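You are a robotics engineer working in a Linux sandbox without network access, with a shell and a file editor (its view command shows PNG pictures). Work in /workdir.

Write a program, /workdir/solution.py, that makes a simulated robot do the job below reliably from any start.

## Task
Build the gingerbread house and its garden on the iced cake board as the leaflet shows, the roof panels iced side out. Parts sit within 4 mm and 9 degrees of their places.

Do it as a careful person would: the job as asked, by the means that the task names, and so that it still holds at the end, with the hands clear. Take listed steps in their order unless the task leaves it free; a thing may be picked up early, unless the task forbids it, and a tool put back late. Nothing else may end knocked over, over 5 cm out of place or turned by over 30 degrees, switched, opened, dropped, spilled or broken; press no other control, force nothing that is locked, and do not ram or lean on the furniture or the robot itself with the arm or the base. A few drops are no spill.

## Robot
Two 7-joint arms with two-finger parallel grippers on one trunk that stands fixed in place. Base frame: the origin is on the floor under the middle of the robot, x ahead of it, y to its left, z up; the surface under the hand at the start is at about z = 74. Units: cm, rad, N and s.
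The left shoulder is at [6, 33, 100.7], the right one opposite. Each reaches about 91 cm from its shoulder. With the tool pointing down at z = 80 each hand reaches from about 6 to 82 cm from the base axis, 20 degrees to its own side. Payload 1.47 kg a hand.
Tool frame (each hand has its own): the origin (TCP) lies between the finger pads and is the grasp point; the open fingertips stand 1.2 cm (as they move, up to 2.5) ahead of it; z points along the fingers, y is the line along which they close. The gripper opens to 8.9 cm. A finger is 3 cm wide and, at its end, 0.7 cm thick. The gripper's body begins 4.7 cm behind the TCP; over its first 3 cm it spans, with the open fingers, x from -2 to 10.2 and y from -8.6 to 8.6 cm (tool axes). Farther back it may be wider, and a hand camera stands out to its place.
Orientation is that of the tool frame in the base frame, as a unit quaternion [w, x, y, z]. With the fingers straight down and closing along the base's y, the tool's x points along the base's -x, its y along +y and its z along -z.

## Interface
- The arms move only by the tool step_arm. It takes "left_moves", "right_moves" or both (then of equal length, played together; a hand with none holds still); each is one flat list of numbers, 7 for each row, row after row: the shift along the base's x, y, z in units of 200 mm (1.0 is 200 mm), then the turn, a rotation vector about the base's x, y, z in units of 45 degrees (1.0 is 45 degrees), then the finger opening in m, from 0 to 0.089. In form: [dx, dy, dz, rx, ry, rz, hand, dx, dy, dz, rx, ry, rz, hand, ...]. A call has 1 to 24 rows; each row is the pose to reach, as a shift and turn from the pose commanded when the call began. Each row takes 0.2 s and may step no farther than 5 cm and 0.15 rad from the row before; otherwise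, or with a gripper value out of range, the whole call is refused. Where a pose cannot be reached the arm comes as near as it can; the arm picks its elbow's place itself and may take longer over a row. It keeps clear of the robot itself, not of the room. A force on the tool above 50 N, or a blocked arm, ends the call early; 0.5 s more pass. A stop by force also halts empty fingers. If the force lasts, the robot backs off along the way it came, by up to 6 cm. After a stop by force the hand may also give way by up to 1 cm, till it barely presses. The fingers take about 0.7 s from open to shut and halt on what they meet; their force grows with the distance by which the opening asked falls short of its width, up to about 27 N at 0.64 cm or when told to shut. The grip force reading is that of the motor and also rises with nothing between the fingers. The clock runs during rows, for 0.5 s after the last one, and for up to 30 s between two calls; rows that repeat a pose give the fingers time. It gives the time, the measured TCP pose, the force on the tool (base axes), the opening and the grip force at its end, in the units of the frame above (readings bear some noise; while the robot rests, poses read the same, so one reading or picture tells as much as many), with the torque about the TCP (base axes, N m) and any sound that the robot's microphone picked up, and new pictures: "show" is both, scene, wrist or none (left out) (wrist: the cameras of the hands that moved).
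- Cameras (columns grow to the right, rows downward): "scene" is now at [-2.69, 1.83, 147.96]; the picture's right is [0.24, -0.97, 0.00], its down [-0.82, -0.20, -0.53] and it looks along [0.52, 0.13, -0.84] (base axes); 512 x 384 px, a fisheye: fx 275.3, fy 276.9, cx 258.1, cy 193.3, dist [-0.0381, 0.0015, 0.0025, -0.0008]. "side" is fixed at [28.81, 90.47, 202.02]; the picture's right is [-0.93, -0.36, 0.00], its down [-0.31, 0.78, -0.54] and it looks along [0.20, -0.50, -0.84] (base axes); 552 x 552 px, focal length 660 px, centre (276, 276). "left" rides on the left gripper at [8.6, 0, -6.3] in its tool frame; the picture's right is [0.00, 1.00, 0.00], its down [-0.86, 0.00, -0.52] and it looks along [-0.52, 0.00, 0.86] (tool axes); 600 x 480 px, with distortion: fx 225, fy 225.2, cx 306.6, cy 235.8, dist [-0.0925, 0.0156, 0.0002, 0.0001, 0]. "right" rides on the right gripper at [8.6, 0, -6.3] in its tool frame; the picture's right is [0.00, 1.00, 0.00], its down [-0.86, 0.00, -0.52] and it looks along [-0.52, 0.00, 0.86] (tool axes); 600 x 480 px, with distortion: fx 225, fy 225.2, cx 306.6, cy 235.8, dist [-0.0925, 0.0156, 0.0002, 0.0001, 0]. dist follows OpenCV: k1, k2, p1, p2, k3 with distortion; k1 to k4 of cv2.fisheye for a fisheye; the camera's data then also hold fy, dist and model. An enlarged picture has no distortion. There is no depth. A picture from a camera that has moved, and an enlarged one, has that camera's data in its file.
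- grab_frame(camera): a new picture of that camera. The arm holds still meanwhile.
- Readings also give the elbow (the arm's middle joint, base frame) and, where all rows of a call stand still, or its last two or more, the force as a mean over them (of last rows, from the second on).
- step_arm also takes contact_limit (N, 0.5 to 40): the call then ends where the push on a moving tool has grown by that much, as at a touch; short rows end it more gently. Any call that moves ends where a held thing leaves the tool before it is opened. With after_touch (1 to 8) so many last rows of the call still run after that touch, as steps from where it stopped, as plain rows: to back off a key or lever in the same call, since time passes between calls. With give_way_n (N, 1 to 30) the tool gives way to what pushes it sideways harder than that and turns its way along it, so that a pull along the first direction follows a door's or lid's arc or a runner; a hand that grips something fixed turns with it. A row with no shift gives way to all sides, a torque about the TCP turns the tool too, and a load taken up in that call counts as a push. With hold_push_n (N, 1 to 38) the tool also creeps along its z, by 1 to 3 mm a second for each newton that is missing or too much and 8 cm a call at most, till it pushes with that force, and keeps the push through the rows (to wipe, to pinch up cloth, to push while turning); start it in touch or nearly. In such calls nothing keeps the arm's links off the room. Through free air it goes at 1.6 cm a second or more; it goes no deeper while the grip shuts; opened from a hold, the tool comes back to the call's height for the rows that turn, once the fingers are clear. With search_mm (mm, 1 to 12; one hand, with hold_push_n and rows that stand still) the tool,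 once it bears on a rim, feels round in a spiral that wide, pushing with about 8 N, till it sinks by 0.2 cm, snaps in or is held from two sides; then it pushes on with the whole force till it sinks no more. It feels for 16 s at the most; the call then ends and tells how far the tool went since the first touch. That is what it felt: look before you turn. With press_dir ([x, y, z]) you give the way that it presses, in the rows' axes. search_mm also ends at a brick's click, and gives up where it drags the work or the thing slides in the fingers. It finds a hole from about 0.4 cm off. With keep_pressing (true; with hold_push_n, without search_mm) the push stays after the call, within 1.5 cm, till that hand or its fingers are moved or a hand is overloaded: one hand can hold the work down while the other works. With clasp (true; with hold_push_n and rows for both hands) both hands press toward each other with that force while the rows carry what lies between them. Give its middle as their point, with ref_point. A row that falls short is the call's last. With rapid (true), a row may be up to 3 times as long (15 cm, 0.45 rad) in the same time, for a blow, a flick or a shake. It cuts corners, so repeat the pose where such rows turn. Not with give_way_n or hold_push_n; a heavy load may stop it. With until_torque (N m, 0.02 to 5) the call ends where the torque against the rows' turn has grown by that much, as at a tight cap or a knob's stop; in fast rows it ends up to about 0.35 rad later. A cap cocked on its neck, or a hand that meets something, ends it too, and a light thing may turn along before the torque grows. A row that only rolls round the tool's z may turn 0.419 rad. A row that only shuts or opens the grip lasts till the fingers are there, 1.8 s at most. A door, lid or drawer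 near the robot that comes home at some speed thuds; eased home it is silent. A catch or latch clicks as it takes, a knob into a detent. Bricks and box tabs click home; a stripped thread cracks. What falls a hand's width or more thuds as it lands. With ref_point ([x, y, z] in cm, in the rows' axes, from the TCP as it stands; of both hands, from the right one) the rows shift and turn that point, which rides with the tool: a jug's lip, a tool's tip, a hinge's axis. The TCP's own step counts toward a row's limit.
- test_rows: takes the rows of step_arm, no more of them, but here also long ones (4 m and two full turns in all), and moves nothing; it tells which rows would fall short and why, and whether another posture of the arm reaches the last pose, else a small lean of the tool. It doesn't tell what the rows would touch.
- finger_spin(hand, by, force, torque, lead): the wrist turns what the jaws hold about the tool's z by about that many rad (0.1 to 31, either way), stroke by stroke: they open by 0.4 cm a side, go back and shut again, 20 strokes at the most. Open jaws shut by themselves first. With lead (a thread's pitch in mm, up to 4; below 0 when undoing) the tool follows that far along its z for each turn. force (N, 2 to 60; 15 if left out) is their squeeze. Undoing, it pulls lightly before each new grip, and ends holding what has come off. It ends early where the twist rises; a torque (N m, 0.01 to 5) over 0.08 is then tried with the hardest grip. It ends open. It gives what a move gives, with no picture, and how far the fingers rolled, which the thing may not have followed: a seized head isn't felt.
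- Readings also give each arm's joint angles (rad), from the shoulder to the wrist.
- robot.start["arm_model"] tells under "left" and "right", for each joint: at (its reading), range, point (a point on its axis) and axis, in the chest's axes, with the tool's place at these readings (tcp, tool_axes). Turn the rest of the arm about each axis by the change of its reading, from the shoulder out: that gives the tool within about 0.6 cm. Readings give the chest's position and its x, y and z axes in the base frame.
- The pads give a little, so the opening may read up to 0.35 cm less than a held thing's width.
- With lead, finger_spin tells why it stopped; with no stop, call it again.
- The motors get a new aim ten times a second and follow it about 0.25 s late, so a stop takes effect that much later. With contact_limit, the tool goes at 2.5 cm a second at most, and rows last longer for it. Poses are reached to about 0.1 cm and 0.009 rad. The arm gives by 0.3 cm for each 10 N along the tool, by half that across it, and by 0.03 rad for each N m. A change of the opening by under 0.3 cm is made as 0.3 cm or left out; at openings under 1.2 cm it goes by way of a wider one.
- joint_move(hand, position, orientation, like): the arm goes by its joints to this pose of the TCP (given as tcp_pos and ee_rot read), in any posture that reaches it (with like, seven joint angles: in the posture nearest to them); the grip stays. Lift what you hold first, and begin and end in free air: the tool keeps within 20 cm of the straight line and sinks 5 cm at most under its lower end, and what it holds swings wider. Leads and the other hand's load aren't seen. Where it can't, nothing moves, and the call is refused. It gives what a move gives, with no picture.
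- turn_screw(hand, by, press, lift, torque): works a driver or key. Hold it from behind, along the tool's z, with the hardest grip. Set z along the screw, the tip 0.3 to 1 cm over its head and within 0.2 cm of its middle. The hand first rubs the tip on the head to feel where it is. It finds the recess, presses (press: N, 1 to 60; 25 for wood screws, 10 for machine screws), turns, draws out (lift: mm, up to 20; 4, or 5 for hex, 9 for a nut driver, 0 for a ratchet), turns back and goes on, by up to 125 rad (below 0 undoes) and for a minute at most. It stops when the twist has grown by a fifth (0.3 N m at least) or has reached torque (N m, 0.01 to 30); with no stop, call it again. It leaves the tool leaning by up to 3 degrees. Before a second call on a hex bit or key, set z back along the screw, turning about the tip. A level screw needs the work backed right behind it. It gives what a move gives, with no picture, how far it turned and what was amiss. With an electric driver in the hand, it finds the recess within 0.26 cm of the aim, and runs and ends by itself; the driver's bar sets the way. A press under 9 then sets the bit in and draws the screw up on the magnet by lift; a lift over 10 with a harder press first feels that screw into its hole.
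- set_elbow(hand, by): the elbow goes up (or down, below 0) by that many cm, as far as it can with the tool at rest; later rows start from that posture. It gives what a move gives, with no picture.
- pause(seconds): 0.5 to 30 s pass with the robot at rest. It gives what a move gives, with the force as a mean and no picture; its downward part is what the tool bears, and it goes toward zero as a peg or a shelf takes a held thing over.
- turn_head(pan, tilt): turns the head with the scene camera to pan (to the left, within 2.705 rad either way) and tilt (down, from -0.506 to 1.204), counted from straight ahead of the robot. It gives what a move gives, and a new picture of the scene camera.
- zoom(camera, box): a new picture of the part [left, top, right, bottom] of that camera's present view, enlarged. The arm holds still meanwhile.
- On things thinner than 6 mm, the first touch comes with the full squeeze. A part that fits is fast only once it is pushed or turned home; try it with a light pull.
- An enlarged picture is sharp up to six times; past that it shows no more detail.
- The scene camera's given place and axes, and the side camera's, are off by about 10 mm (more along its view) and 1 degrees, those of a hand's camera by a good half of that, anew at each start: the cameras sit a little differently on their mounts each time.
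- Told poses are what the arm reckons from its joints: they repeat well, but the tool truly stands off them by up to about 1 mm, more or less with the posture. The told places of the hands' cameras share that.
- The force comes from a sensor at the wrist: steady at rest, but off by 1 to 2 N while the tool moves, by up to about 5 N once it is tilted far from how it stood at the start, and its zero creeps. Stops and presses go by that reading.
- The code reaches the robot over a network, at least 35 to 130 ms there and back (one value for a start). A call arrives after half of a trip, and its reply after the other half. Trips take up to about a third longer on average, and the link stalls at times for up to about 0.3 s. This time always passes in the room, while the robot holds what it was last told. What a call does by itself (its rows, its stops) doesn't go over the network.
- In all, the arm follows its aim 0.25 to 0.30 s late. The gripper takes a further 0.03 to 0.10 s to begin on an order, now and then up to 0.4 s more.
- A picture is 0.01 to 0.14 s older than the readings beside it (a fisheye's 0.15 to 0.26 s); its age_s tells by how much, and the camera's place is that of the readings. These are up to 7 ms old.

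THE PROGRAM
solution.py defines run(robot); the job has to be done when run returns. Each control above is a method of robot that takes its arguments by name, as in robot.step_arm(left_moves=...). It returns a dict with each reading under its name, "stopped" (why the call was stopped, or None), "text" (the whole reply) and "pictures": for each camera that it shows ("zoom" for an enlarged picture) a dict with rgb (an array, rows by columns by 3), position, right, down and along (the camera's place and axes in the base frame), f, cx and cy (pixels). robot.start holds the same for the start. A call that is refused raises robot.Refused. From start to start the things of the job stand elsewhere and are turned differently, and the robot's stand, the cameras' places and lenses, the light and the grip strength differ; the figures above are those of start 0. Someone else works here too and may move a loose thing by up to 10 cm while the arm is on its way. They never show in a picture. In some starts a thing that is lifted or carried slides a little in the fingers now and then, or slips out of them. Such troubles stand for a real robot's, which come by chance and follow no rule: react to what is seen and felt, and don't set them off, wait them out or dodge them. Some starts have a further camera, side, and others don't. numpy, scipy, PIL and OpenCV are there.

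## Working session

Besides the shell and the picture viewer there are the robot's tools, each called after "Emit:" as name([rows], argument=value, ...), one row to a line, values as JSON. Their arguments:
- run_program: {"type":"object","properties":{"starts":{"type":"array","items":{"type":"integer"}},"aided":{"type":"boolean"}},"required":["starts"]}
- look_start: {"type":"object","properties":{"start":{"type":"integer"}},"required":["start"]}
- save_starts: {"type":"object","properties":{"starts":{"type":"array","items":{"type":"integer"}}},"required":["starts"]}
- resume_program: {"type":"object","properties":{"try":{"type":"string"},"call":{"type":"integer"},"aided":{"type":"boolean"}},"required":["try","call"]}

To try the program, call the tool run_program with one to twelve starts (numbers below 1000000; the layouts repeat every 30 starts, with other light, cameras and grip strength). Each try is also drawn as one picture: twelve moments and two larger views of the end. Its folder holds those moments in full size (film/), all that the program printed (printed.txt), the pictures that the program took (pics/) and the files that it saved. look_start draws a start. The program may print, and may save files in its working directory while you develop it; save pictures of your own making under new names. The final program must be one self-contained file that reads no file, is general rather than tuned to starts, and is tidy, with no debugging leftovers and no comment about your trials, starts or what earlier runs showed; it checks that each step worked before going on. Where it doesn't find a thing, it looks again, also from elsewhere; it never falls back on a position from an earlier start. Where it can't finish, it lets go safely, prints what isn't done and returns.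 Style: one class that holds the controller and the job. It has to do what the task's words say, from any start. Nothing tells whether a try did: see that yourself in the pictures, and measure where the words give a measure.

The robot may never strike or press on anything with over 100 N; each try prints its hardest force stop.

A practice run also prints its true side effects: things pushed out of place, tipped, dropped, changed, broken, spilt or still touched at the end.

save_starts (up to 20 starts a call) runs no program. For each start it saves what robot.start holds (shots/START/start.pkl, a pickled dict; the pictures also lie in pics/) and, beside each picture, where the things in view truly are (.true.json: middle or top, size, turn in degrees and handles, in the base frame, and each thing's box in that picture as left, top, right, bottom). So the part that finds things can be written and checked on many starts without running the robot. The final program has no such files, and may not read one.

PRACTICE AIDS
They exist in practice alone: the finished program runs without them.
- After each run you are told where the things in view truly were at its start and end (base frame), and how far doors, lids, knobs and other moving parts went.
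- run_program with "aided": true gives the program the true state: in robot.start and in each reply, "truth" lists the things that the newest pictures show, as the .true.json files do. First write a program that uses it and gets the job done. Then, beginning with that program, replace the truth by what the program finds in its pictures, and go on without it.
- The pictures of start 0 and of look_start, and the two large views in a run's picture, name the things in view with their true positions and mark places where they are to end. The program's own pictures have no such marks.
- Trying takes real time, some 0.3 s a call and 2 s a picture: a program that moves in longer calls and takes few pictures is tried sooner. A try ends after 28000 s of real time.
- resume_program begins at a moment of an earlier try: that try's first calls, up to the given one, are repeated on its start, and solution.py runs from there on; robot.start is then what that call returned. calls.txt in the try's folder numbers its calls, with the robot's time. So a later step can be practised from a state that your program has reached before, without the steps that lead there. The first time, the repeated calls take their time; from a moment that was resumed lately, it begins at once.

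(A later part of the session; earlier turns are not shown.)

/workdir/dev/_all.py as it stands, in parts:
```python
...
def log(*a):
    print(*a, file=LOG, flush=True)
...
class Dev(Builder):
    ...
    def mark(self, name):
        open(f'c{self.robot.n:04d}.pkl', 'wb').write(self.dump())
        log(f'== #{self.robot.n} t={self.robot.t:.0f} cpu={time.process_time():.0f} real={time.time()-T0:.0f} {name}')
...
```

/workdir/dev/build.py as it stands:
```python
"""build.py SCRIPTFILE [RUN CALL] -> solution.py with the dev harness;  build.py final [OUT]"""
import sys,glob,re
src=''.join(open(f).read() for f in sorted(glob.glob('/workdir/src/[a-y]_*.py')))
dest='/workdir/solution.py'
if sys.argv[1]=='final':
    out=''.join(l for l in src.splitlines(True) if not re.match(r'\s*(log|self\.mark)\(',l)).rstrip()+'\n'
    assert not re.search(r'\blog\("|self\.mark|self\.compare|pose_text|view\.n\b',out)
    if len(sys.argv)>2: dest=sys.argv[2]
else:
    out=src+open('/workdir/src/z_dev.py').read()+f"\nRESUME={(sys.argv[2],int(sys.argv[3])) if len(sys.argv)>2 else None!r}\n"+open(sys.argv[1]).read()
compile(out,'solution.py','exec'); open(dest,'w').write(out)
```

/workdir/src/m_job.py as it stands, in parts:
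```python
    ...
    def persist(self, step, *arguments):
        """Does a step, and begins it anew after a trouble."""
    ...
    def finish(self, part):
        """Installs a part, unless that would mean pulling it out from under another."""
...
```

Emit:
run_program(starts=[20,21,22,23,24,25,26,27,28,29])

```text
start 20: the program ran to its end; ended at 1808 s after 678 calls; force stops 0; side effects: none; picture: runs/041_start20/film.png
truly, at the start (base frame, cm): iced cake board middle [54.8, 16.0, 75.0], turned -170.0 degrees; gingerbread wall middle [40.8, 50.2, 78.2], turned -66.0 degrees; gingerbread gable middle [59.8, 51.7, 80.9], turned -66.0 degrees; gingerbread roof panel middle [48.9, 46.8, 79.2], turned -66.0 degrees; tree foot middle [67.4, -13.8, 77.5], turned -93.0 degrees; tree top middle [72.9, -14.1, 78.8], turned -93.0 degrees; gingerbread man middle [61.9, -13.5, 78.1], turned -93.0 degrees; gingerbread fence middle [56.4, -12.8, 76.6], turned -93.0 degrees; gingerbread wall middle [46.0, 38.5, 78.2], turned -66.0 degrees; gingerbread gable middle [64.9, 53.9, 80.9], turned -66.0 degrees; gingerbread roof panel middle [54.2, 49.2, 79.2], turned -66.0 degrees; tree foot middle [66.9, -23.8, 77.5], turned -93.0 degrees; tree top middle [72.4, -24.1, 78.8], turned -93.0 degrees; gingerbread man middle [61.4, -23.5, 78.1], turned -93.0 degrees; gingerbread fence middle [55.9, -23.8, 76.6], turned -93.0 degrees; candy stick middle [60.9, 40.8, 76.3], turned 24.0 degrees
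truly, at the end (base frame, cm): iced cake board middle [53.9, 15.9, 75.0], turned -171.0 degrees; gingerbread wall middle [59.1, 12.1, 78.6], turned -82.0 degrees; gingerbread gable middle [55.2, 7.9, 81.3], turned 8.0 degrees; gingerbread roof panel middle [57.9, 11.8, 84.4], turned 98.0 degrees; tree foot middle [65.5, 13.1, 77.9], turned -81.0 degrees; tree top middle [65.5, 13.2, 79.2], turned -171.0 degrees; gingerbread man middle [60.2, 21.5, 78.5], turned 8.0 degrees; gingerbread fence middle [61.6, 26.4, 77.0], turned 9.0 degrees; gingerbread wall middle [50.2, 10.8, 78.6], turned -82.0 degrees; gingerbread gable middle [54.1, 15.0, 81.3], turned -172.0 degrees; gingerbread roof panel middle [51.4, 11.0, 84.4], turned -82.0 degrees; tree foot middle [43.8, 9.9, 77.9], turned -82.0 degrees; tree top middle [43.8, 9.9, 79.2], turned 8.0 degrees; gingerbread man middle [46.3, 19.2, 78.5], turned 8.0 degrees; gingerbread fence middle [43.5, 23.6, 77.0], turned 9.0 degrees; candy stick middle [54.6, 11.6, 87.8], turned -82.0 degrees
The house and its garden are built.

start 21: the program ran to its end; ended at 2121 s after 885 calls; force stops 0; side effects: none; picture: runs/041_start21/film.png
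truly, at the start (base frame, cm): iced cake board middle [65.3, 20.7, 75.0], turned 1.0 degrees; gingerbread wall middle [57.0, 65.8, 78.2], turned -111.0 degrees; gingerbread gable middle [71.5, 53.3, 80.9], turned -111.0 degrees; gingerbread roof panel middle [60.3, 57.6, 79.2], turned -111.0 degrees; tree foot middle [64.4, -5.4, 77.5], turned -89.0 degrees; tree top middle [69.9, -5.3, 78.8], turned -89.0 degrees; gingerbread man middle [58.9, -5.5, 78.1], turned -89.0 degrees; gingerbread fence middle [53.4, -5.1, 76.6], turned -89.0 degrees; gingerbread wall middle [52.4, 53.8, 78.2], turned -111.0 degrees; gingerbread gable middle [76.6, 51.3, 80.9], turned -111.0 degrees; gingerbread roof panel middle [65.7, 55.5, 79.2], turned -111.0 degrees; tree foot middle [64.6, -15.4, 77.5], turned -89.0 degrees; tree top middle [70.1, -15.3, 78.8], turned -89.0 degrees; gingerbread man middle [59.1, -15.5, 78.1], turned -89.0 degrees; gingerbread fence middle [53.6, -16.1, 76.6], turned -89.0 degrees; candy stick middle [64.5, 44.9, 76.3], turned -21.0 degrees
truly, at the end (base frame, cm): iced cake board middle [65.1, 20.3, 75.0], turned 0.0 degrees; gingerbread wall middle [60.7, 24.7, 78.6], turned 91.0 degrees; gingerbread gable middle [65.2, 28.3, 81.3], turned 180.0 degrees; gingerbread roof panel middle [61.9, 24.9, 84.4], turned -90.0 degrees; tree foot middle [54.2, 24.8, 77.9], turned -90.0 degrees; tree top middle [54.3, 24.9, 79.2], turned 180.0 degrees; gingerbread man middle [58.2, 15.8, 78.5], turned 0.0 degrees; gingerbread fence middle [55.9, 11.1, 77.0], turned -180.0 degrees; gingerbread wall middle [69.7, 24.7, 78.6], turned 90.0 degrees; gingerbread gable middle [65.2, 21.0, 81.3], turned 180.0 degrees; gingerbread roof panel middle [68.5, 24.9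, 84.4], turned 90.0 degrees; tree foot middle [76.1, 24.7, 77.9], turned -90.0 degrees; tree top middle [76.0, 24.8, 79.2], turned -1.0 degrees; gingerbread man middle [72.2, 15.8, 78.5], turned 0.0 degrees; gingerbread fence middle [74.3, 11.1, 77.0], turned 0.0 degrees; candy stick middle [65.2, 24.7, 87.8], turned -90.0 degrees
Setback: the board is not to be found.
Setback: the board is not to be found.
Setback: the gable did not go into its place.
Setback: the gable did not go into its place.
Setback: the gable did not go into its place.
Setback: the gable did not go into its place.
Setback: the gable did not go into its place.
Setback: the gable did not go into its place.
Setback: the gable did not go into its place.
Setback: the roof panel does not sit in its place.
Setback: the tree top did not go into its place.
Setback: the man did not go into its place.
The house and its garden are built.

start 22: the program ran to its end; ended at 1670 s after 692 calls; force stops 0; side effects: none; picture: runs/041_start22/film.png
truly, at the start (base frame, cm): iced cake board middle [66.6, 6.5, 75.0], turned -92.0 degrees; gingerbread wall middle [51.7, 46.0, 78.2], turned -91.0 degrees; gingerbread gable middle [69.5, 39.2, 80.9], turned -91.0 degrees; gingerbread roof panel middle [57.5, 39.5, 79.2], turned -91.0 degrees; tree foot middle [70.5, -20.3, 77.5], turned -92.0 degrees; tree top middle [76.0, -20.6, 78.8], turned -92.0 degrees; gingerbread man middle [65.0, -20.1, 78.1], turned -92.0 degrees; gingerbread fence middle [59.5, -19.4, 76.6], turned -92.0 degrees; gingerbread wall middle [51.4, 33.2, 78.2], turned -91.0 degrees; gingerbread gable middle [75.0, 39.1, 80.9], turned -91.0 degrees; gingerbread roof panel middle [63.3, 39.4, 79.2], turned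 -91.0 degrees; tree foot middle [70.1, -30.3, 77.5], turned -92.0 degrees; tree top middle [75.6, -30.6, 78.8], turned -92.0 degrees; gingerbread man middle [64.6, -30.1, 78.1], turned -92.0 degrees; gingerbread fence middle [59.1, -30.4, 76.6], turned -92.0 degrees; candy stick middle [65.8, 28.9, 76.3], turned -1.0 degrees
truly, at the end (base frame, cm): iced cake board middle [66.1, 6.6, 75.0], turned -89.0 degrees; gingerbread wall middle [70.6, 11.2, 78.6], turned -179.0 degrees; gingerbread gable middle [74.3, 6.7, 81.3], turned -89.0 degrees; gingerbread roof panel middle [70.6, 9.9, 84.4], turned -179.0 degrees; tree foot middle [70.4, 17.7, 77.9], turned 1.0 degrees; tree top middle [70.3, 17.7, 79.2], turned -89.0 degrees; gingerbread man middle [61.4, 13.5, 78.5], turned -89.0 degrees; gingerbread fence middle [56.7, 15.7, 77.0], turned -89.0 degrees; gingerbread wall middle [70.7, 2.2, 78.6], turned -179.0 degrees; gingerbread gable middle [67.1, 6.6, 81.3], turned -89.0 degrees; gingerbread roof panel middle [70.8, 3.4, 84.4], turned 1.0 degrees; tree foot middle [70.8, -4.3, 77.9], turned 1.0 degrees; tree top middle [70.7, -4.3, 79.2], turned -89.0 degrees; gingerbread man middle [61.7, -0.5, 78.5], turned -89.0 degrees; gingerbread fence middle [57.1, -2.8, 77.0], turned -89.0 degrees; candy stick middle [70.5, 6.7, 87.8], turned 1.0 degrees
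Setback: the tree foot did not go into its place.
Setback: the orange gumdrop did not come between the fingers.
Setback: the man did not go into its place.
The house and its garden are built.

start 23: the program ran to its end; ended at 1686 s after 682 calls; force stops 0; side effects: none; picture: runs/041_start23/film.png
truly, at the start (base frame, cm): iced cake board middle [47.2, 3.2, 75.0], turned 179.0 degrees; gingerbread wall middle [53.8, 38.2, 78.2], turned -80.0 degrees; gingerbread gable middle [72.6, 35.0, 80.9], turned -80.0 degrees; gingerbread roof panel middle [60.8, 32.9, 79.2], turned -80.0 degrees; tree foot middle [74.1, -21.7, 77.5], turned -87.0 degrees; tree top middle [79.6, -21.5, 78.8], turned -87.0 degrees; gingerbread man middle [68.6, -21.9, 78.1], turned -87.0 degrees; gingerbread fence middle [63.1, -21.7, 76.6], turned -87.0 degrees; gingerbread wall middle [56.0, 25.6, 78.2], turned -80.0 degrees; gingerbread gable middle [78.0, 36.0, 80.9], turned -80.0 degrees; gingerbread roof panel middle [66.5, 33.9, 79.2], turned -80.0 degrees; tree foot middle [74.5, -31.7, 77.5], turned -87.0 degrees; tree top middle [80.0, -31.4, 78.8], turned -87.0 degrees; gingerbread man middle [69.0, -31.9, 78.1], turned -87.0 degrees; gingerbread fence middle [63.6, -32.7, 76.6], turned -87.0 degrees; candy stick middle [71.0, 24.1, 76.3], turned 10.0 degrees
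truly, at the end (base frame, cm): iced cake board middle [47.2, 3.2, 75.0], turned 179.0 degrees; gingerbread wall middle [51.6, -1.5, 78.6], turned -91.0 degrees; gingerbread gable middle [47.0, -5.0, 81.3], turned -1.0 degrees; gingerbread roof panel middle [50.4, -1.6, 84.4], turned 89.0 degrees; tree foot middle [58.1, -1.6, 77.9], turned -91.0 degrees; tree top middle [58.2, -1.5, 79.2], turned 179.0 degrees; gingerbread man middle [54.2, 7.5, 78.5], turned -1.0 degrees; gingerbread fence middle [56.6, 12.3, 77.0], turned 179.0 degrees; gingerbread wall middle [42.6, -1.2, 78.6], turned -91.0 degrees; gingerbread gable middle [47.2, 2.2, 81.3], turned 179.0 degrees; gingerbread roof panel middle [43.9, -1.4, 84.4], turned -91.0 degrees; tree foot middle [36.1, -1.1, 77.9], turned -91.0 degrees; tree top middle [36.1, -1.0, 79.2], turned -1.0 degrees; gingerbread man middle [40.3, 7.9, 78.5], turned -1.0 degrees; gingerbread fence middle [38.3, 12.6, 77.0], turned -1.0 degrees; candy stick middle [47.1, -1.5, 87.9], turned -91.0 degrees
Setback: the red gumdrop did not come between the fingers.
The house and its garden are built.

start 24: the program ran to its end; ended at 766 s after 315 calls; force stops 0; side effects: none; picture: runs/041_start24/film.png
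truly, at the start (base frame, cm): iced cake board middle [50.9, 11.4, 75.0], turned 79.0 degrees; gingerbread wall middle [57.8, 51.6, 78.2], turned -91.0 degrees; gingerbread gable middle [75.7, 45.0, 80.9], turned -91.0 degrees; gingerbread roof panel middle [63.7, 45.1, 79.2], turned -91.0 degrees; tree foot middle [67.4, -19.3, 77.5], turned -87.0 degrees; tree top middle [72.9, -19.1, 78.8], turned -87.0 degrees; gingerbread man middle [61.9, -19.6, 78.1], turned -87.0 degrees; gingerbread fence middle [56.4, -19.4, 76.6], turned -87.0 degrees; gingerbread wall middle [57.7, 38.8, 78.2], turned -91.0 degrees; gingerbread gable middle [81.2, 44.9, 80.9], turned -91.0 degrees; gingerbread roof panel middle [69.5, 45.1, 79.2], turned -91.0 degrees; tree foot middle [67.9, -29.3, 77.5], turned -87.0 degrees; tree top middle [73.4, -29.1, 78.8], turned -87.0 degrees; gingerbread man middle [62.4, -29.6, 78.1], turned -87.0 degrees; gingerbread fence middle [56.9, -30.3, 76.6], turned -87.0 degrees; candy stick middle [72.1, 34.6, 76.3], turned -1.0 degrees
truly, at the end (base frame, cm): iced cake board middle [50.6, 11.2, 75.0], turned 79.0 degrees; gingerbread wall middle [45.3, 7.7, 78.6], turned 169.0 degrees; gingerbread gable middle [37.9, -11.1, 79.9], turned 15.0 degrees; gingerbread roof panel middle [63.4, 45.1, 79.2], turned -90.0 degrees; tree foot middle [67.4, -19.3, 77.5], turned -87.0 degrees; tree top middle [72.9, -19.1, 78.8], turned -87.0 degrees; gingerbread man middle [61.9, -19.6, 78.1], turned -87.0 degrees; gingerbread fence middle [56.4, -19.4, 76.6], turned -87.0 degrees; gingerbread wall middle [47.0, 16.5, 78.6], turned 169.0 degrees; gingerbread gable middle [80.9, 44.9, 80.9], turned -90.0 degrees; gingerbread roof panel middle [69.2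, 45.1, 79.2], turned -90.0 degrees; tree foot middle [67.9, -29.3, 77.5], turned -87.0 degrees; tree top middle [73.4, -29.1, 78.8], turned -87.0 degrees; gingerbread man middle [62.4, -29.6, 78.1], turned -87.0 degrees; gingerbread fence middle [56.9, -30.3, 76.6], turned -87.0 degrees; candy stick middle [71.8, 34.6, 76.3], turned -1.0 degrees
Setback: the gable did not go into its place.
Setback: the gable did not go into its place.
Setback: the gable did not go into its place.
Setback: the gable did not go into its place.
Setback: the gable did not go into its place.
Setback: the gable did not go into its place.
Setback: the gable did not go into its place.
Setback: the gable did not go into its place.
Gave up: the gable did not go into its place.
Not done: gable, gable, roof panel, roof panel, candy stick, tree foot, tree foot, tree top, tree top, yellow gumdrop, red gumdrop, purple gumdrop, orange gumdrop, fence, fence, man, man.

start 25: the program ran to its end; ended at 1408 s after 570 calls; force stops 0; side effects: none; picture: runs/041_start25/film.png
truly, at the start (base frame, cm): iced cake board middle [48.2, 1.9, 75.0], turned -96.0 degrees; gingerbread wall middle [46.4, 40.4, 78.2], turned -88.0 degrees; gingerbread gable middle [64.6, 34.7, 80.9], turned -88.0 degrees; gingerbread roof panel middle [52.6, 34.2, 79.2], turned -88.0 degrees; tree foot middle [71.0, -26.0, 77.5], turned -90.0 degrees; tree top middle [76.5, -26.0, 78.8], turned -90.0 degrees; gingerbread man middle [65.5, -26.0, 78.1], turned -90.0 degrees; gingerbread fence middle [60.0, -25.5, 76.6], turned -90.0 degrees; gingerbread wall middle [46.9, 27.6, 78.2], turned -88.0 degrees; gingerbread gable middle [70.1, 34.9, 80.9], turned -88.0 degrees; gingerbread roof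 panel middle [58.4, 34.5, 79.2], turned -88.0 degrees; tree foot middle [71.0, -36.0, 77.5], turned -90.0 degrees; tree top middle [76.5, -36.0, 78.8], turned -90.0 degrees; gingerbread man middle [65.5, -36.0, 78.1], turned -90.0 degrees; gingerbread fence middle [60.0, -36.5, 76.6], turned -90.0 degrees; candy stick middle [61.5, 24.2, 76.3], turned 2.0 degrees
truly, at the end (base frame, cm): iced cake board middle [47.9, 1.8, 75.0], turned -95.0 degrees; gingerbread wall middle [52.8, 5.8, 78.6], turned -5.0 degrees; gingerbread gable middle [55.9, 1.0, 81.3], turned -95.0 degrees; gingerbread roof panel middle [52.6, 4.5, 84.4], turned 175.0 degrees; tree foot middle [53.5, 12.3, 77.9], turned -6.0 degrees; tree top middle [53.5, 12.3, 79.2], turned -96.0 degrees; gingerbread man middle [44.2, 9.2, 78.5], turned -95.0 degrees; gingerbread fence middle [39.7, 11.8, 77.0], turned -95.0 degrees; gingerbread wall middle [51.9, -3.2, 78.6], turned 175.0 degrees; gingerbread gable middle [48.7, 1.6, 81.3], turned -95.0 degrees; gingerbread roof panel middle [52.0, -2.0, 84.4], turned -5.0 degrees; tree foot middle [51.4, -9.6, 77.9], turned -5.0 degrees; tree top middle [51.4, -9.6, 79.2], turned -95.0 degrees; gingerbread man middle [42.8, -4.7, 78.5], turned -96.0 degrees; gingerbread fence middle [38.0, -6.6, 77.0], turned -95.0 degrees; candy stick middle [52.4, 1.3, 87.8], turned -5.0 degrees
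The house and its garden are built.

start 26: the program ran to its end; ended at 1691 s after 674 calls; force stops 0; side effects: none; picture: runs/041_start26/film.png
truly, at the start (base frame, cm): iced cake board middle [60.3, 9.1, 75.0], turned -19.0 degrees; gingerbread wall middle [41.4, 47.5, 78.2], turned -92.0 degrees; gingerbread gable middle [59.2, 40.6, 80.9], turned -92.0 degrees; gingerbread roof panel middle [47.2, 41.0, 79.2], turned -92.0 degrees; tree foot middle [71.0, -16.0, 77.5], turned -90.0 degrees; tree top middle [76.5, -16.0, 78.8], turned -90.0 degrees; gingerbread man middle [65.5, -16.0, 78.1], turned -90.0 degrees; gingerbread fence middle [60.0, -15.5, 76.6], turned -90.0 degrees; gingerbread wall middle [41.1, 34.7, 78.2], turned -92.0 degrees; gingerbread gable middle [64.7, 40.5, 80.9], turned -92.0 degrees; gingerbread roof panel middle [53.0, 40.8, 79.2], turned -92.0 degrees; tree foot middle [71.0, -26.0, 77.5], turned -90.0 degrees; tree top middle [76.5, -26.0, 78.8], turned -90.0 degrees; gingerbread man middle [65.5, -26.0, 78.1], turned -90.0 degrees; gingerbread fence middle [60.0, -26.5, 76.6], turned -90.0 degrees; candy stick middle [55.4, 30.3, 76.3], turned -2.0 degrees
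truly, at the end (base frame, cm): iced cake board middle [59.6, 9.4, 75.0], turned -18.0 degrees; gingerbread wall middle [56.7, 15.1, 78.6], turned 71.0 degrees; gingerbread gable middle [62.1, 17.1, 81.3], turned -19.0 degrees; gingerbread roof panel middle [57.9, 14.7, 84.4], turned -109.0 degrees; tree foot middle [50.5, 17.0, 77.9], turned -108.0 degrees; tree top middle [50.4, 17.0, 79.2], turned -18.0 degrees; gingerbread man middle [51.5, 7.3, 78.5], turned -18.0 degrees; gingerbread fence middle [48.0, 3.5, 77.0], turned 162.0 degrees; gingerbread wall middle [65.3, 12.3, 78.6], turned 71.0 degrees; gingerbread gable middle [59.8, 10.2, 81.3], turned 162.0 degrees; gingerbread roof panel middle [64.1, 12.7, 84.4], turned 71.0 degrees; tree foot middle [71.5, 10.2, 77.9], turned -108.0 degrees; tree top middle [71.5, 10.2, 79.2], turned 162.0 degrees; gingerbread man middle [64.8, 2.9, 78.5], turned -18.0 degrees; gingerbread fence middle [65.5, -2.2, 77.0], turned 162.0 degrees; candy stick middle [61.0, 13.7, 87.8], turned 71.0 degrees
Setback: the wall did not go into its place.
Setback: the gable has slipped out of the fingers.
Setback: the roof panel has slipped out of the fingers.
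Setback: the fence did not go into its place.
The house and its garden are built.

start 27: the program ran to its end; ended at 1639 s after 680 calls; force stops 0; side effects: none; picture: runs/041_start27/film.png
truly, at the start (base frame, cm): iced cake board middle [65.0, 4.4, 75.0], turned -94.0 degrees; gingerbread wall middle [51.1, 41.0, 78.2], turned -86.0 degrees; gingerbread gable middle [69.5, 35.9, 80.9], turned -86.0 degrees; gingerbread roof panel middle [57.5, 35.1, 79.2], turned -86.0 degrees; tree foot middle [71.0, -21.0, 77.5], turned -90.0 degrees; tree top middle [76.5, -21.0, 78.8], turned -90.0 degrees; gingerbread man middle [65.5, -21.0, 78.1], turned -90.0 degrees; gingerbread fence middle [60.0, -20.5, 76.6], turned -90.0 degrees; gingerbread wall middle [52.0, 28.2, 78.2], turned -86.0 degrees; gingerbread gable middle [75.0, 36.3, 80.9], turned -86.0 degrees; gingerbread roof panel middle [63.3, 35.5, 79.2], turned -86.0 degrees; tree foot middle [71.0, -31.0, 77.5], turned -90.0 degrees; tree top middle [76.5, -31.0, 78.8], turned -90.0 degrees; gingerbread man middle [65.5, -31.0, 78.1], turned -90.0 degrees; gingerbread fence middle [60.0, -31.5, 76.6], turned -90.0 degrees; candy stick middle [66.7, 25.3, 76.3], turned 4.0 degrees
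truly, at the end (base frame, cm): iced cake board middle [64.4, 4.4, 75.0], turned -93.0 degrees; gingerbread wall middle [69.1, 8.7, 78.6], turned -2.0 degrees; gingerbread gable middle [72.5, 4.0, 81.3], turned -92.0 degrees; gingerbread roof panel middle [69.0, 7.4, 84.4], turned 177.0 degrees; tree foot middle [69.4, 15.2, 77.9], turned -3.0 degrees; tree top middle [69.4, 15.1, 79.2], turned -93.0 degrees; gingerbread man middle [60.3, 11.6, 78.5], turned 87.0 degrees; gingerbread fence middle [55.7, 14.1, 77.0], turned -93.0 degrees; gingerbread wall middle [68.7, -0.3, 78.6], turned 177.0 degrees; gingerbread gable middle [65.2, 4.3, 81.3], turned 88.0 degrees; gingerbread roof panel middle [68.7, 0.9, 84.4], turned -3.0 degrees; tree foot middle [68.4, -6.7, 77.9], turned -3.0 degrees; tree top middle [68.5, -6.7, 79.2], turned -93.0 degrees; gingerbread man middle [59.6, -2.4, 78.5], turned 87.0 degrees; gingerbread fence middle [54.9, -4.4, 77.0], turned -93.0 degrees; candy stick middle [68.8, 4.1, 87.8], turned -3.0 degrees
Setback: the yellow gumdrop did not come between the fingers.
Setback: the yellow gumdrop has slipped out of the fingers.
Setback: the man did not go into its place.
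The house and its garden are built.

start 28: the program ran to its end; ended at 1530 s after 621 calls; force stops 0; side effects: none; picture: runs/041_start28/film.png
truly, at the start (base frame, cm): iced cake board middle [63.4, -0.5, 75.0], turned -81.0 degrees; gingerbread wall middle [47.2, 39.3, 78.2], turned -80.0 degrees; gingerbread gable middle [66.0, 36.2, 80.9], turned -80.0 degrees; gingerbread roof panel middle [54.2, 34.1, 79.2], turned -80.0 degrees; tree foot middle [75.6, -29.8, 77.5], turned -89.0 degrees; tree top middle [81.1, -29.7, 78.8], turned -89.0 degrees; gingerbread man middle [70.1, -29.9, 78.1], turned -89.0 degrees; gingerbread fence middle [64.6, -29.6, 76.6], turned -89.0 degrees; gingerbread wall middle [49.5, 26.7, 78.2], turned -80.0 degrees; gingerbread gable middle [71.5, 37.2, 80.9], turned -80.0 degrees; gingerbread roof panel middle [59.9, 35.1, 79.2], turned -80.0 degrees; tree foot middle [75.8, -39.8, 77.5], turned -89.0 degrees; tree top middle [81.3, -39.7, 78.8], turned -89.0 degrees; gingerbread man middle [70.3, -39.9, 78.1], turned -89.0 degrees; gingerbread fence middle [64.8, -40.6, 76.6], turned -89.0 degrees; candy stick middle [64.5, 25.4, 76.3], turned 10.0 degrees
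truly, at the end (base frame, cm): iced cake board middle [63.0, -0.5, 75.0], turned -83.0 degrees; gingerbread wall middle [66.9, 4.5, 78.6], turned 8.0 degrees; gingerbread gable middle [71.1, 0.5, 81.3], turned -82.0 degrees; gingerbread roof panel middle [67.2, 3.3, 84.4], turned -172.0 degrees; tree foot middle [66.1, 11.0, 77.9], turned 7.0 degrees; tree top middle [66.2, 10.9, 79.2], turned -83.0 degrees; gingerbread man middle [57.7, 5.9, 78.5], turned -83.0 degrees; gingerbread fence middle [52.8, 7.4, 77.0], turned 97.0 degrees; gingerbread wall middle [68.1, -4.4, 78.6], turned -172.0 degrees; gingerbread gable middle [64.0, -0.4, 81.3], turned -82.0 degrees; gingerbread roof panel middle [67.9, -3.2, 84.4], turned 8.0 degrees; tree foot middle [68.9, -10.8, 77.9], turned 8.0 degrees; tree top middle [69.0, -10.7, 79.2], turned -83.0 degrees; gingerbread man middle [59.5, -8.0, 78.5], turned -82.0 degrees; gingerbread fence middle [55.1, -10.8, 77.0], turned -83.0 degrees; candy stick middle [67.4, 0.0, 87.8], turned 8.0 degrees
The house and its garden are built.

start 29: the program ran to its end; ended at 1506 s after 611 calls; force stops 0; side effects: none; picture: runs/041_start29/film.png
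truly, at the start (base frame, cm): iced cake board middle [66.7, 10.8, 75.0], turned -4.0 degrees; gingerbread wall middle [43.7, 48.1, 78.2], turned -80.0 degrees; gingerbread gable middle [62.5, 45.0, 80.9], turned -80.0 degrees; gingerbread roof panel middle [50.7, 42.9, 79.2], turned -80.0 degrees; tree foot middle [71.0, -16.0, 77.5], turned -90.0 degrees; tree top middle [76.5, -16.0, 78.8], turned -90.0 degrees; gingerbread man middle [65.5, -16.0, 78.1], turned -90.0 degrees; gingerbread fence middle [60.0, -15.5, 76.6], turned -90.0 degrees; gingerbread wall middle [45.9, 35.5, 78.2], turned -80.0 degrees; gingerbread gable middle [67.9, 45.9, 80.9], turned -80.0 degrees; gingerbread roof panel middle [56.4, 43.9, 79.2], turned -80.0 degrees; tree foot middle [71.0, -26.0, 77.5], turned -90.0 degrees; tree top middle [76.5, -26.0, 78.8], turned -90.0 degrees; gingerbread man middle [65.5, -26.0, 78.1], turned -90.0 degrees; gingerbread fence middle [60.0, -26.5, 76.6], turned -90.0 degrees; candy stick middle [60.9, 34.1, 76.3], turned 10.0 degrees
truly, at the end (base frame, cm): iced cake board middle [66.1, 10.5, 75.0], turned -4.0 degrees; gingerbread wall middle [61.9, 15.2, 78.6], turned -94.0 degrees; gingerbread gable middle [66.6, 18.5, 81.3], turned -4.0 degrees; gingerbread roof panel middle [63.1, 15.3, 84.4], turned -94.0 degrees; tree foot middle [55.5, 15.6, 77.9], turned -94.0 degrees; tree top middle [55.5, 15.6, 79.2], turned -4.0 degrees; gingerbread man middle [58.8, 6.4, 78.5], turned -4.0 degrees; gingerbread fence middle [56.4, 1.9, 77.0], turned -4.0 degrees; gingerbread wall middle [70.9, 14.7, 78.6], turned -94.0 degrees; gingerbread gable middle [66.1, 11.4, 81.3], turned 176.0 degrees; gingerbread roof panel middle [69.6, 14.6,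 84.4], turned 86.0 degrees; tree foot middle [77.4, 14.3, 77.9], turned -94.0 degrees; tree top middle [77.5, 14.2, 79.2], turned 176.0 degrees; gingerbread man middle [72.8, 5.6, 78.5], turned -4.0 degrees; gingerbread fence middle [74.8, 0.7, 77.0], turned -4.0 degrees; candy stick middle [66.4, 14.8, 87.8], turned -94.0 degrees
Setback: the man has slipped out of the fingers.
The house and its garden are built.
```

```bash
cd /workdir; sed -n 95,150p runs/041_start24/calls.txt | cut -c1-200; ls runs/041_start24/pics | grep png | tr '\n' ' '
```

```text
95 259.7 s step_arm
96 259.7 s zoom
97 261.7 s step_arm
98 265.1 s step_arm
99 266.3 s step_arm
100 267.5 s step_arm
101 269.1 s step_arm
102 274.6 s step_arm
103 276.0 s step_arm
104 276.0 s zoom
105 280.3 s step_arm
106 281.5 s step_arm
107 282.7 s step_arm
108 283.9 s step_arm
109 285.1 s step_arm
110 287.7 s step_arm
111 289.4 s step_arm
112 292.0 s step_arm
113 293.6 s step_arm
114 293.6 s zoom
115 300.0 s step_arm
116 301.0 s step_arm
117 301.1 s zoom
118 302.9 s step_arm
119 306.3 s step_arm
120 307.5 s step_arm
121 308.7 s step_arm
122 310.5 s step_arm
123 316.2 s step_arm
124 321.6 s step_arm
125 323.2 s step_arm
126 323.3 s zoom
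127 326.1 s step_arm
128 327.3 s step_arm
129 328.5 s step_arm
130 329.7 s step_arm
131 333.7 s step_arm
132 335.9 s step_arm
133 338.9 s step_arm
134 344.1 s step_arm
135 348.1 s step_arm
136 350.8 s step_arm
137 352.0 s step_arm
138 353.4 s step_arm
139 354.6 s step_arm
140 355.6 s step_arm
141 356.7 s step_arm
142 358.0 s step_arm
143 359.6 s step_arm
144 360.9 s set_elbow
145 366.2 s step_arm
146 366.2 s zoom
147 369.1 s step_arm
148 370.3 s step_arm
149 371.4 s step_arm
150 372.7 s step_arm
000_left.png 000_right.png 000_scene.png 000_side.png 006_zoom.png 009_zoom.png 013_zoom.png 016_zoom.png 020_zoom.png 024_zoom.png 027_zoom.png 029_zoom.png 033_zoom.png 037_zoom.png 043_zoom.png 046_zoom.png 050_zoom.png 053_zoom.png 057_zoom.png 059_zoom.png 063_zoom.png 075_zoom.png 080_zoom.png 093_zoom.png 095_zoom.png 105_zoom.png 115_zoom.png 120_zoom.png 129_zoom.png 140_zoom.png 143_zoom.png 154_zoom.png 176_zoom.png 196_zoom.png 213_zoom.png 233_zoom.png 254_zoom.png 272_zoom.png 291_zoom.png 319_zoom.png 330_zoom.png 332_zoom.png 343_zoom.png 346_zoom.png 357_zoom.png 
```

```bash
cd /workdir; cat > dev/s6.py <<'E'
def script(b):
    b.persist(b.survey); b.mark('surveyed'); b.persist(b.arrange); b.mark('arranged')
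    for part in b.parts[:4]:
        for k in range(2):
            try:
                b.finish(part); b.mark('put '+part.name); break
            except Trouble as t:
                log('TROUBLE',t); b.mark('trouble')
        else: return
E
python dev/build.py dev/s6.py
```

```text
(no output)
```

Emit:
run_program(starts=[24,21], aided=true)

```text
start 24: the program ran to its end; ended at 393 s after 160 calls; force stops 0; side effects: none; picture: runs/042_start24/film.png
truly, at the start (base frame, cm): iced cake board middle [50.9, 11.4, 75.0], turned 79.0 degrees; gingerbread wall middle [57.8, 51.6, 78.2], turned -91.0 degrees; gingerbread gable middle [75.7, 45.0, 80.9], turned -91.0 degrees; gingerbread roof panel middle [63.7, 45.1, 79.2], turned -91.0 degrees; tree foot middle [67.4, -19.3, 77.5], turned -87.0 degrees; tree top middle [72.9, -19.1, 78.8], turned -87.0 degrees; gingerbread man middle [61.9, -19.6, 78.1], turned -87.0 degrees; gingerbread fence middle [56.4, -19.4, 76.6], turned -87.0 degrees; gingerbread wall middle [57.7, 38.8, 78.2], turned -91.0 degrees; gingerbread gable middle [81.2, 44.9, 80.9], turned -91.0 degrees; gingerbread roof panel middle [69.5, 45.1, 79.2], turned -91.0 degrees; tree foot middle [67.9, -29.3, 77.5], turned -87.0 degrees; tree top middle [73.4, -29.1, 78.8], turned -87.0 degrees; gingerbread man middle [62.4, -29.6, 78.1], turned -87.0 degrees; gingerbread fence middle [56.9, -30.3, 76.6], turned -87.0 degrees; candy stick middle [72.1, 34.6, 76.3], turned -1.0 degrees
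truly, at the end (base frame, cm): iced cake board middle [46.4, 8.6, 75.0], turned 80.0 degrees; gingerbread wall middle [41.1, 4.9, 78.6], turned 169.0 degrees; gingerbread gable middle [38.4, 10.0, 81.3], turned -101.0 degrees; gingerbread roof panel middle [53.4, 43.7, 79.2], turned -91.0 degrees; tree foot middle [67.4, -19.3, 77.5], turned -87.0 degrees; tree top middle [72.9, -19.1, 78.8], turned -87.0 degrees; gingerbread man middle [61.9, -19.6, 78.1], turned -87.0 degrees; gingerbread fence middle [56.4, -19.4, 76.6], turned -87.0 degrees; gingerbread wall middle [42.8, 13.8, 78.6], turned 169.0 degrees; gingerbread gable middle [45.4, 8.6, 81.3], turned 80.0 degrees; gingerbread roof panel middle [59.2, 43.6, 79.2], turned -91.0 degrees; tree foot middle [67.9, -29.3, 77.5], turned -87.0 degrees; tree top middle [73.4, -29.1, 78.8], turned -87.0 degrees; gingerbread man middle [62.4, -29.6, 78.1], turned -87.0 degrees; gingerbread fence middle [56.9, -30.3, 76.6], turned -87.0 degrees; candy stick middle [61.7, 33.1, 76.3], turned -1.0 degrees

start 21: the program ran to its end; ended at 594 s after 227 calls; force stops 0; side effects: none; picture: runs/042_start21/film.png
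truly, at the start (base frame, cm): iced cake board middle [65.3, 20.7, 75.0], turned 1.0 degrees; gingerbread wall middle [57.0, 65.8, 78.2], turned -111.0 degrees; gingerbread gable middle [71.5, 53.3, 80.9], turned -111.0 degrees; gingerbread roof panel middle [60.3, 57.6, 79.2], turned -111.0 degrees; tree foot middle [64.4, -5.4, 77.5], turned -89.0 degrees; tree top middle [69.9, -5.3, 78.8], turned -89.0 degrees; gingerbread man middle [58.9, -5.5, 78.1], turned -89.0 degrees; gingerbread fence middle [53.4, -5.1, 76.6], turned -89.0 degrees; gingerbread wall middle [52.4, 53.8, 78.2], turned -111.0 degrees; gingerbread gable middle [76.6, 51.3, 80.9], turned -111.0 degrees; gingerbread roof panel middle [65.7, 55.5, 79.2], turned -111.0 degrees; tree foot middle [64.6, -15.4, 77.5], turned -89.0 degrees; tree top middle [70.1, -15.3, 78.8], turned -89.0 degrees; gingerbread man middle [59.1, -15.5, 78.1], turned -89.0 degrees; gingerbread fence middle [53.6, -16.1, 76.6], turned -89.0 degrees; candy stick middle [64.5, 44.9, 76.3], turned -21.0 degrees
truly, at the end (base frame, cm): iced cake board middle [48.9, -0.3, 75.0], turned 1.0 degrees; gingerbread wall middle [44.4, 4.0, 78.6], turned 91.0 degrees; gingerbread gable middle [48.9, 7.7, 81.3], turned -179.0 degrees; gingerbread roof panel middle [56.1, 57.5, 79.2], turned -111.0 degrees; tree foot middle [64.4, -23.3, 77.5], turned -88.0 degrees; tree top middle [69.9, -23.2, 78.8], turned -88.0 degrees; gingerbread man middle [58.9, -23.5, 78.1], turned -88.0 degrees; gingerbread fence middle [53.4, -23.1, 76.6], turned -88.0 degrees; gingerbread wall middle [53.4, 4.2, 78.6], turned 91.0 degrees; gingerbread gable middle [49.0, 0.5, 81.3], turned -179.0 degrees; gingerbread roof panel middle [61.5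, 55.4, 79.2], turned -111.0 degrees; tree foot middle [64.7, -33.3, 77.5], turned -88.0 degrees; tree top middle [70.2, -33.2, 78.8], turned -88.0 degrees; gingerbread man middle [59.2, -33.5, 78.1], turned -88.0 degrees; gingerbread fence middle [53.7, -34.1, 76.6], turned -88.0 degrees; candy stick middle [60.2, 44.7, 76.3], turned -21.0 degrees
```

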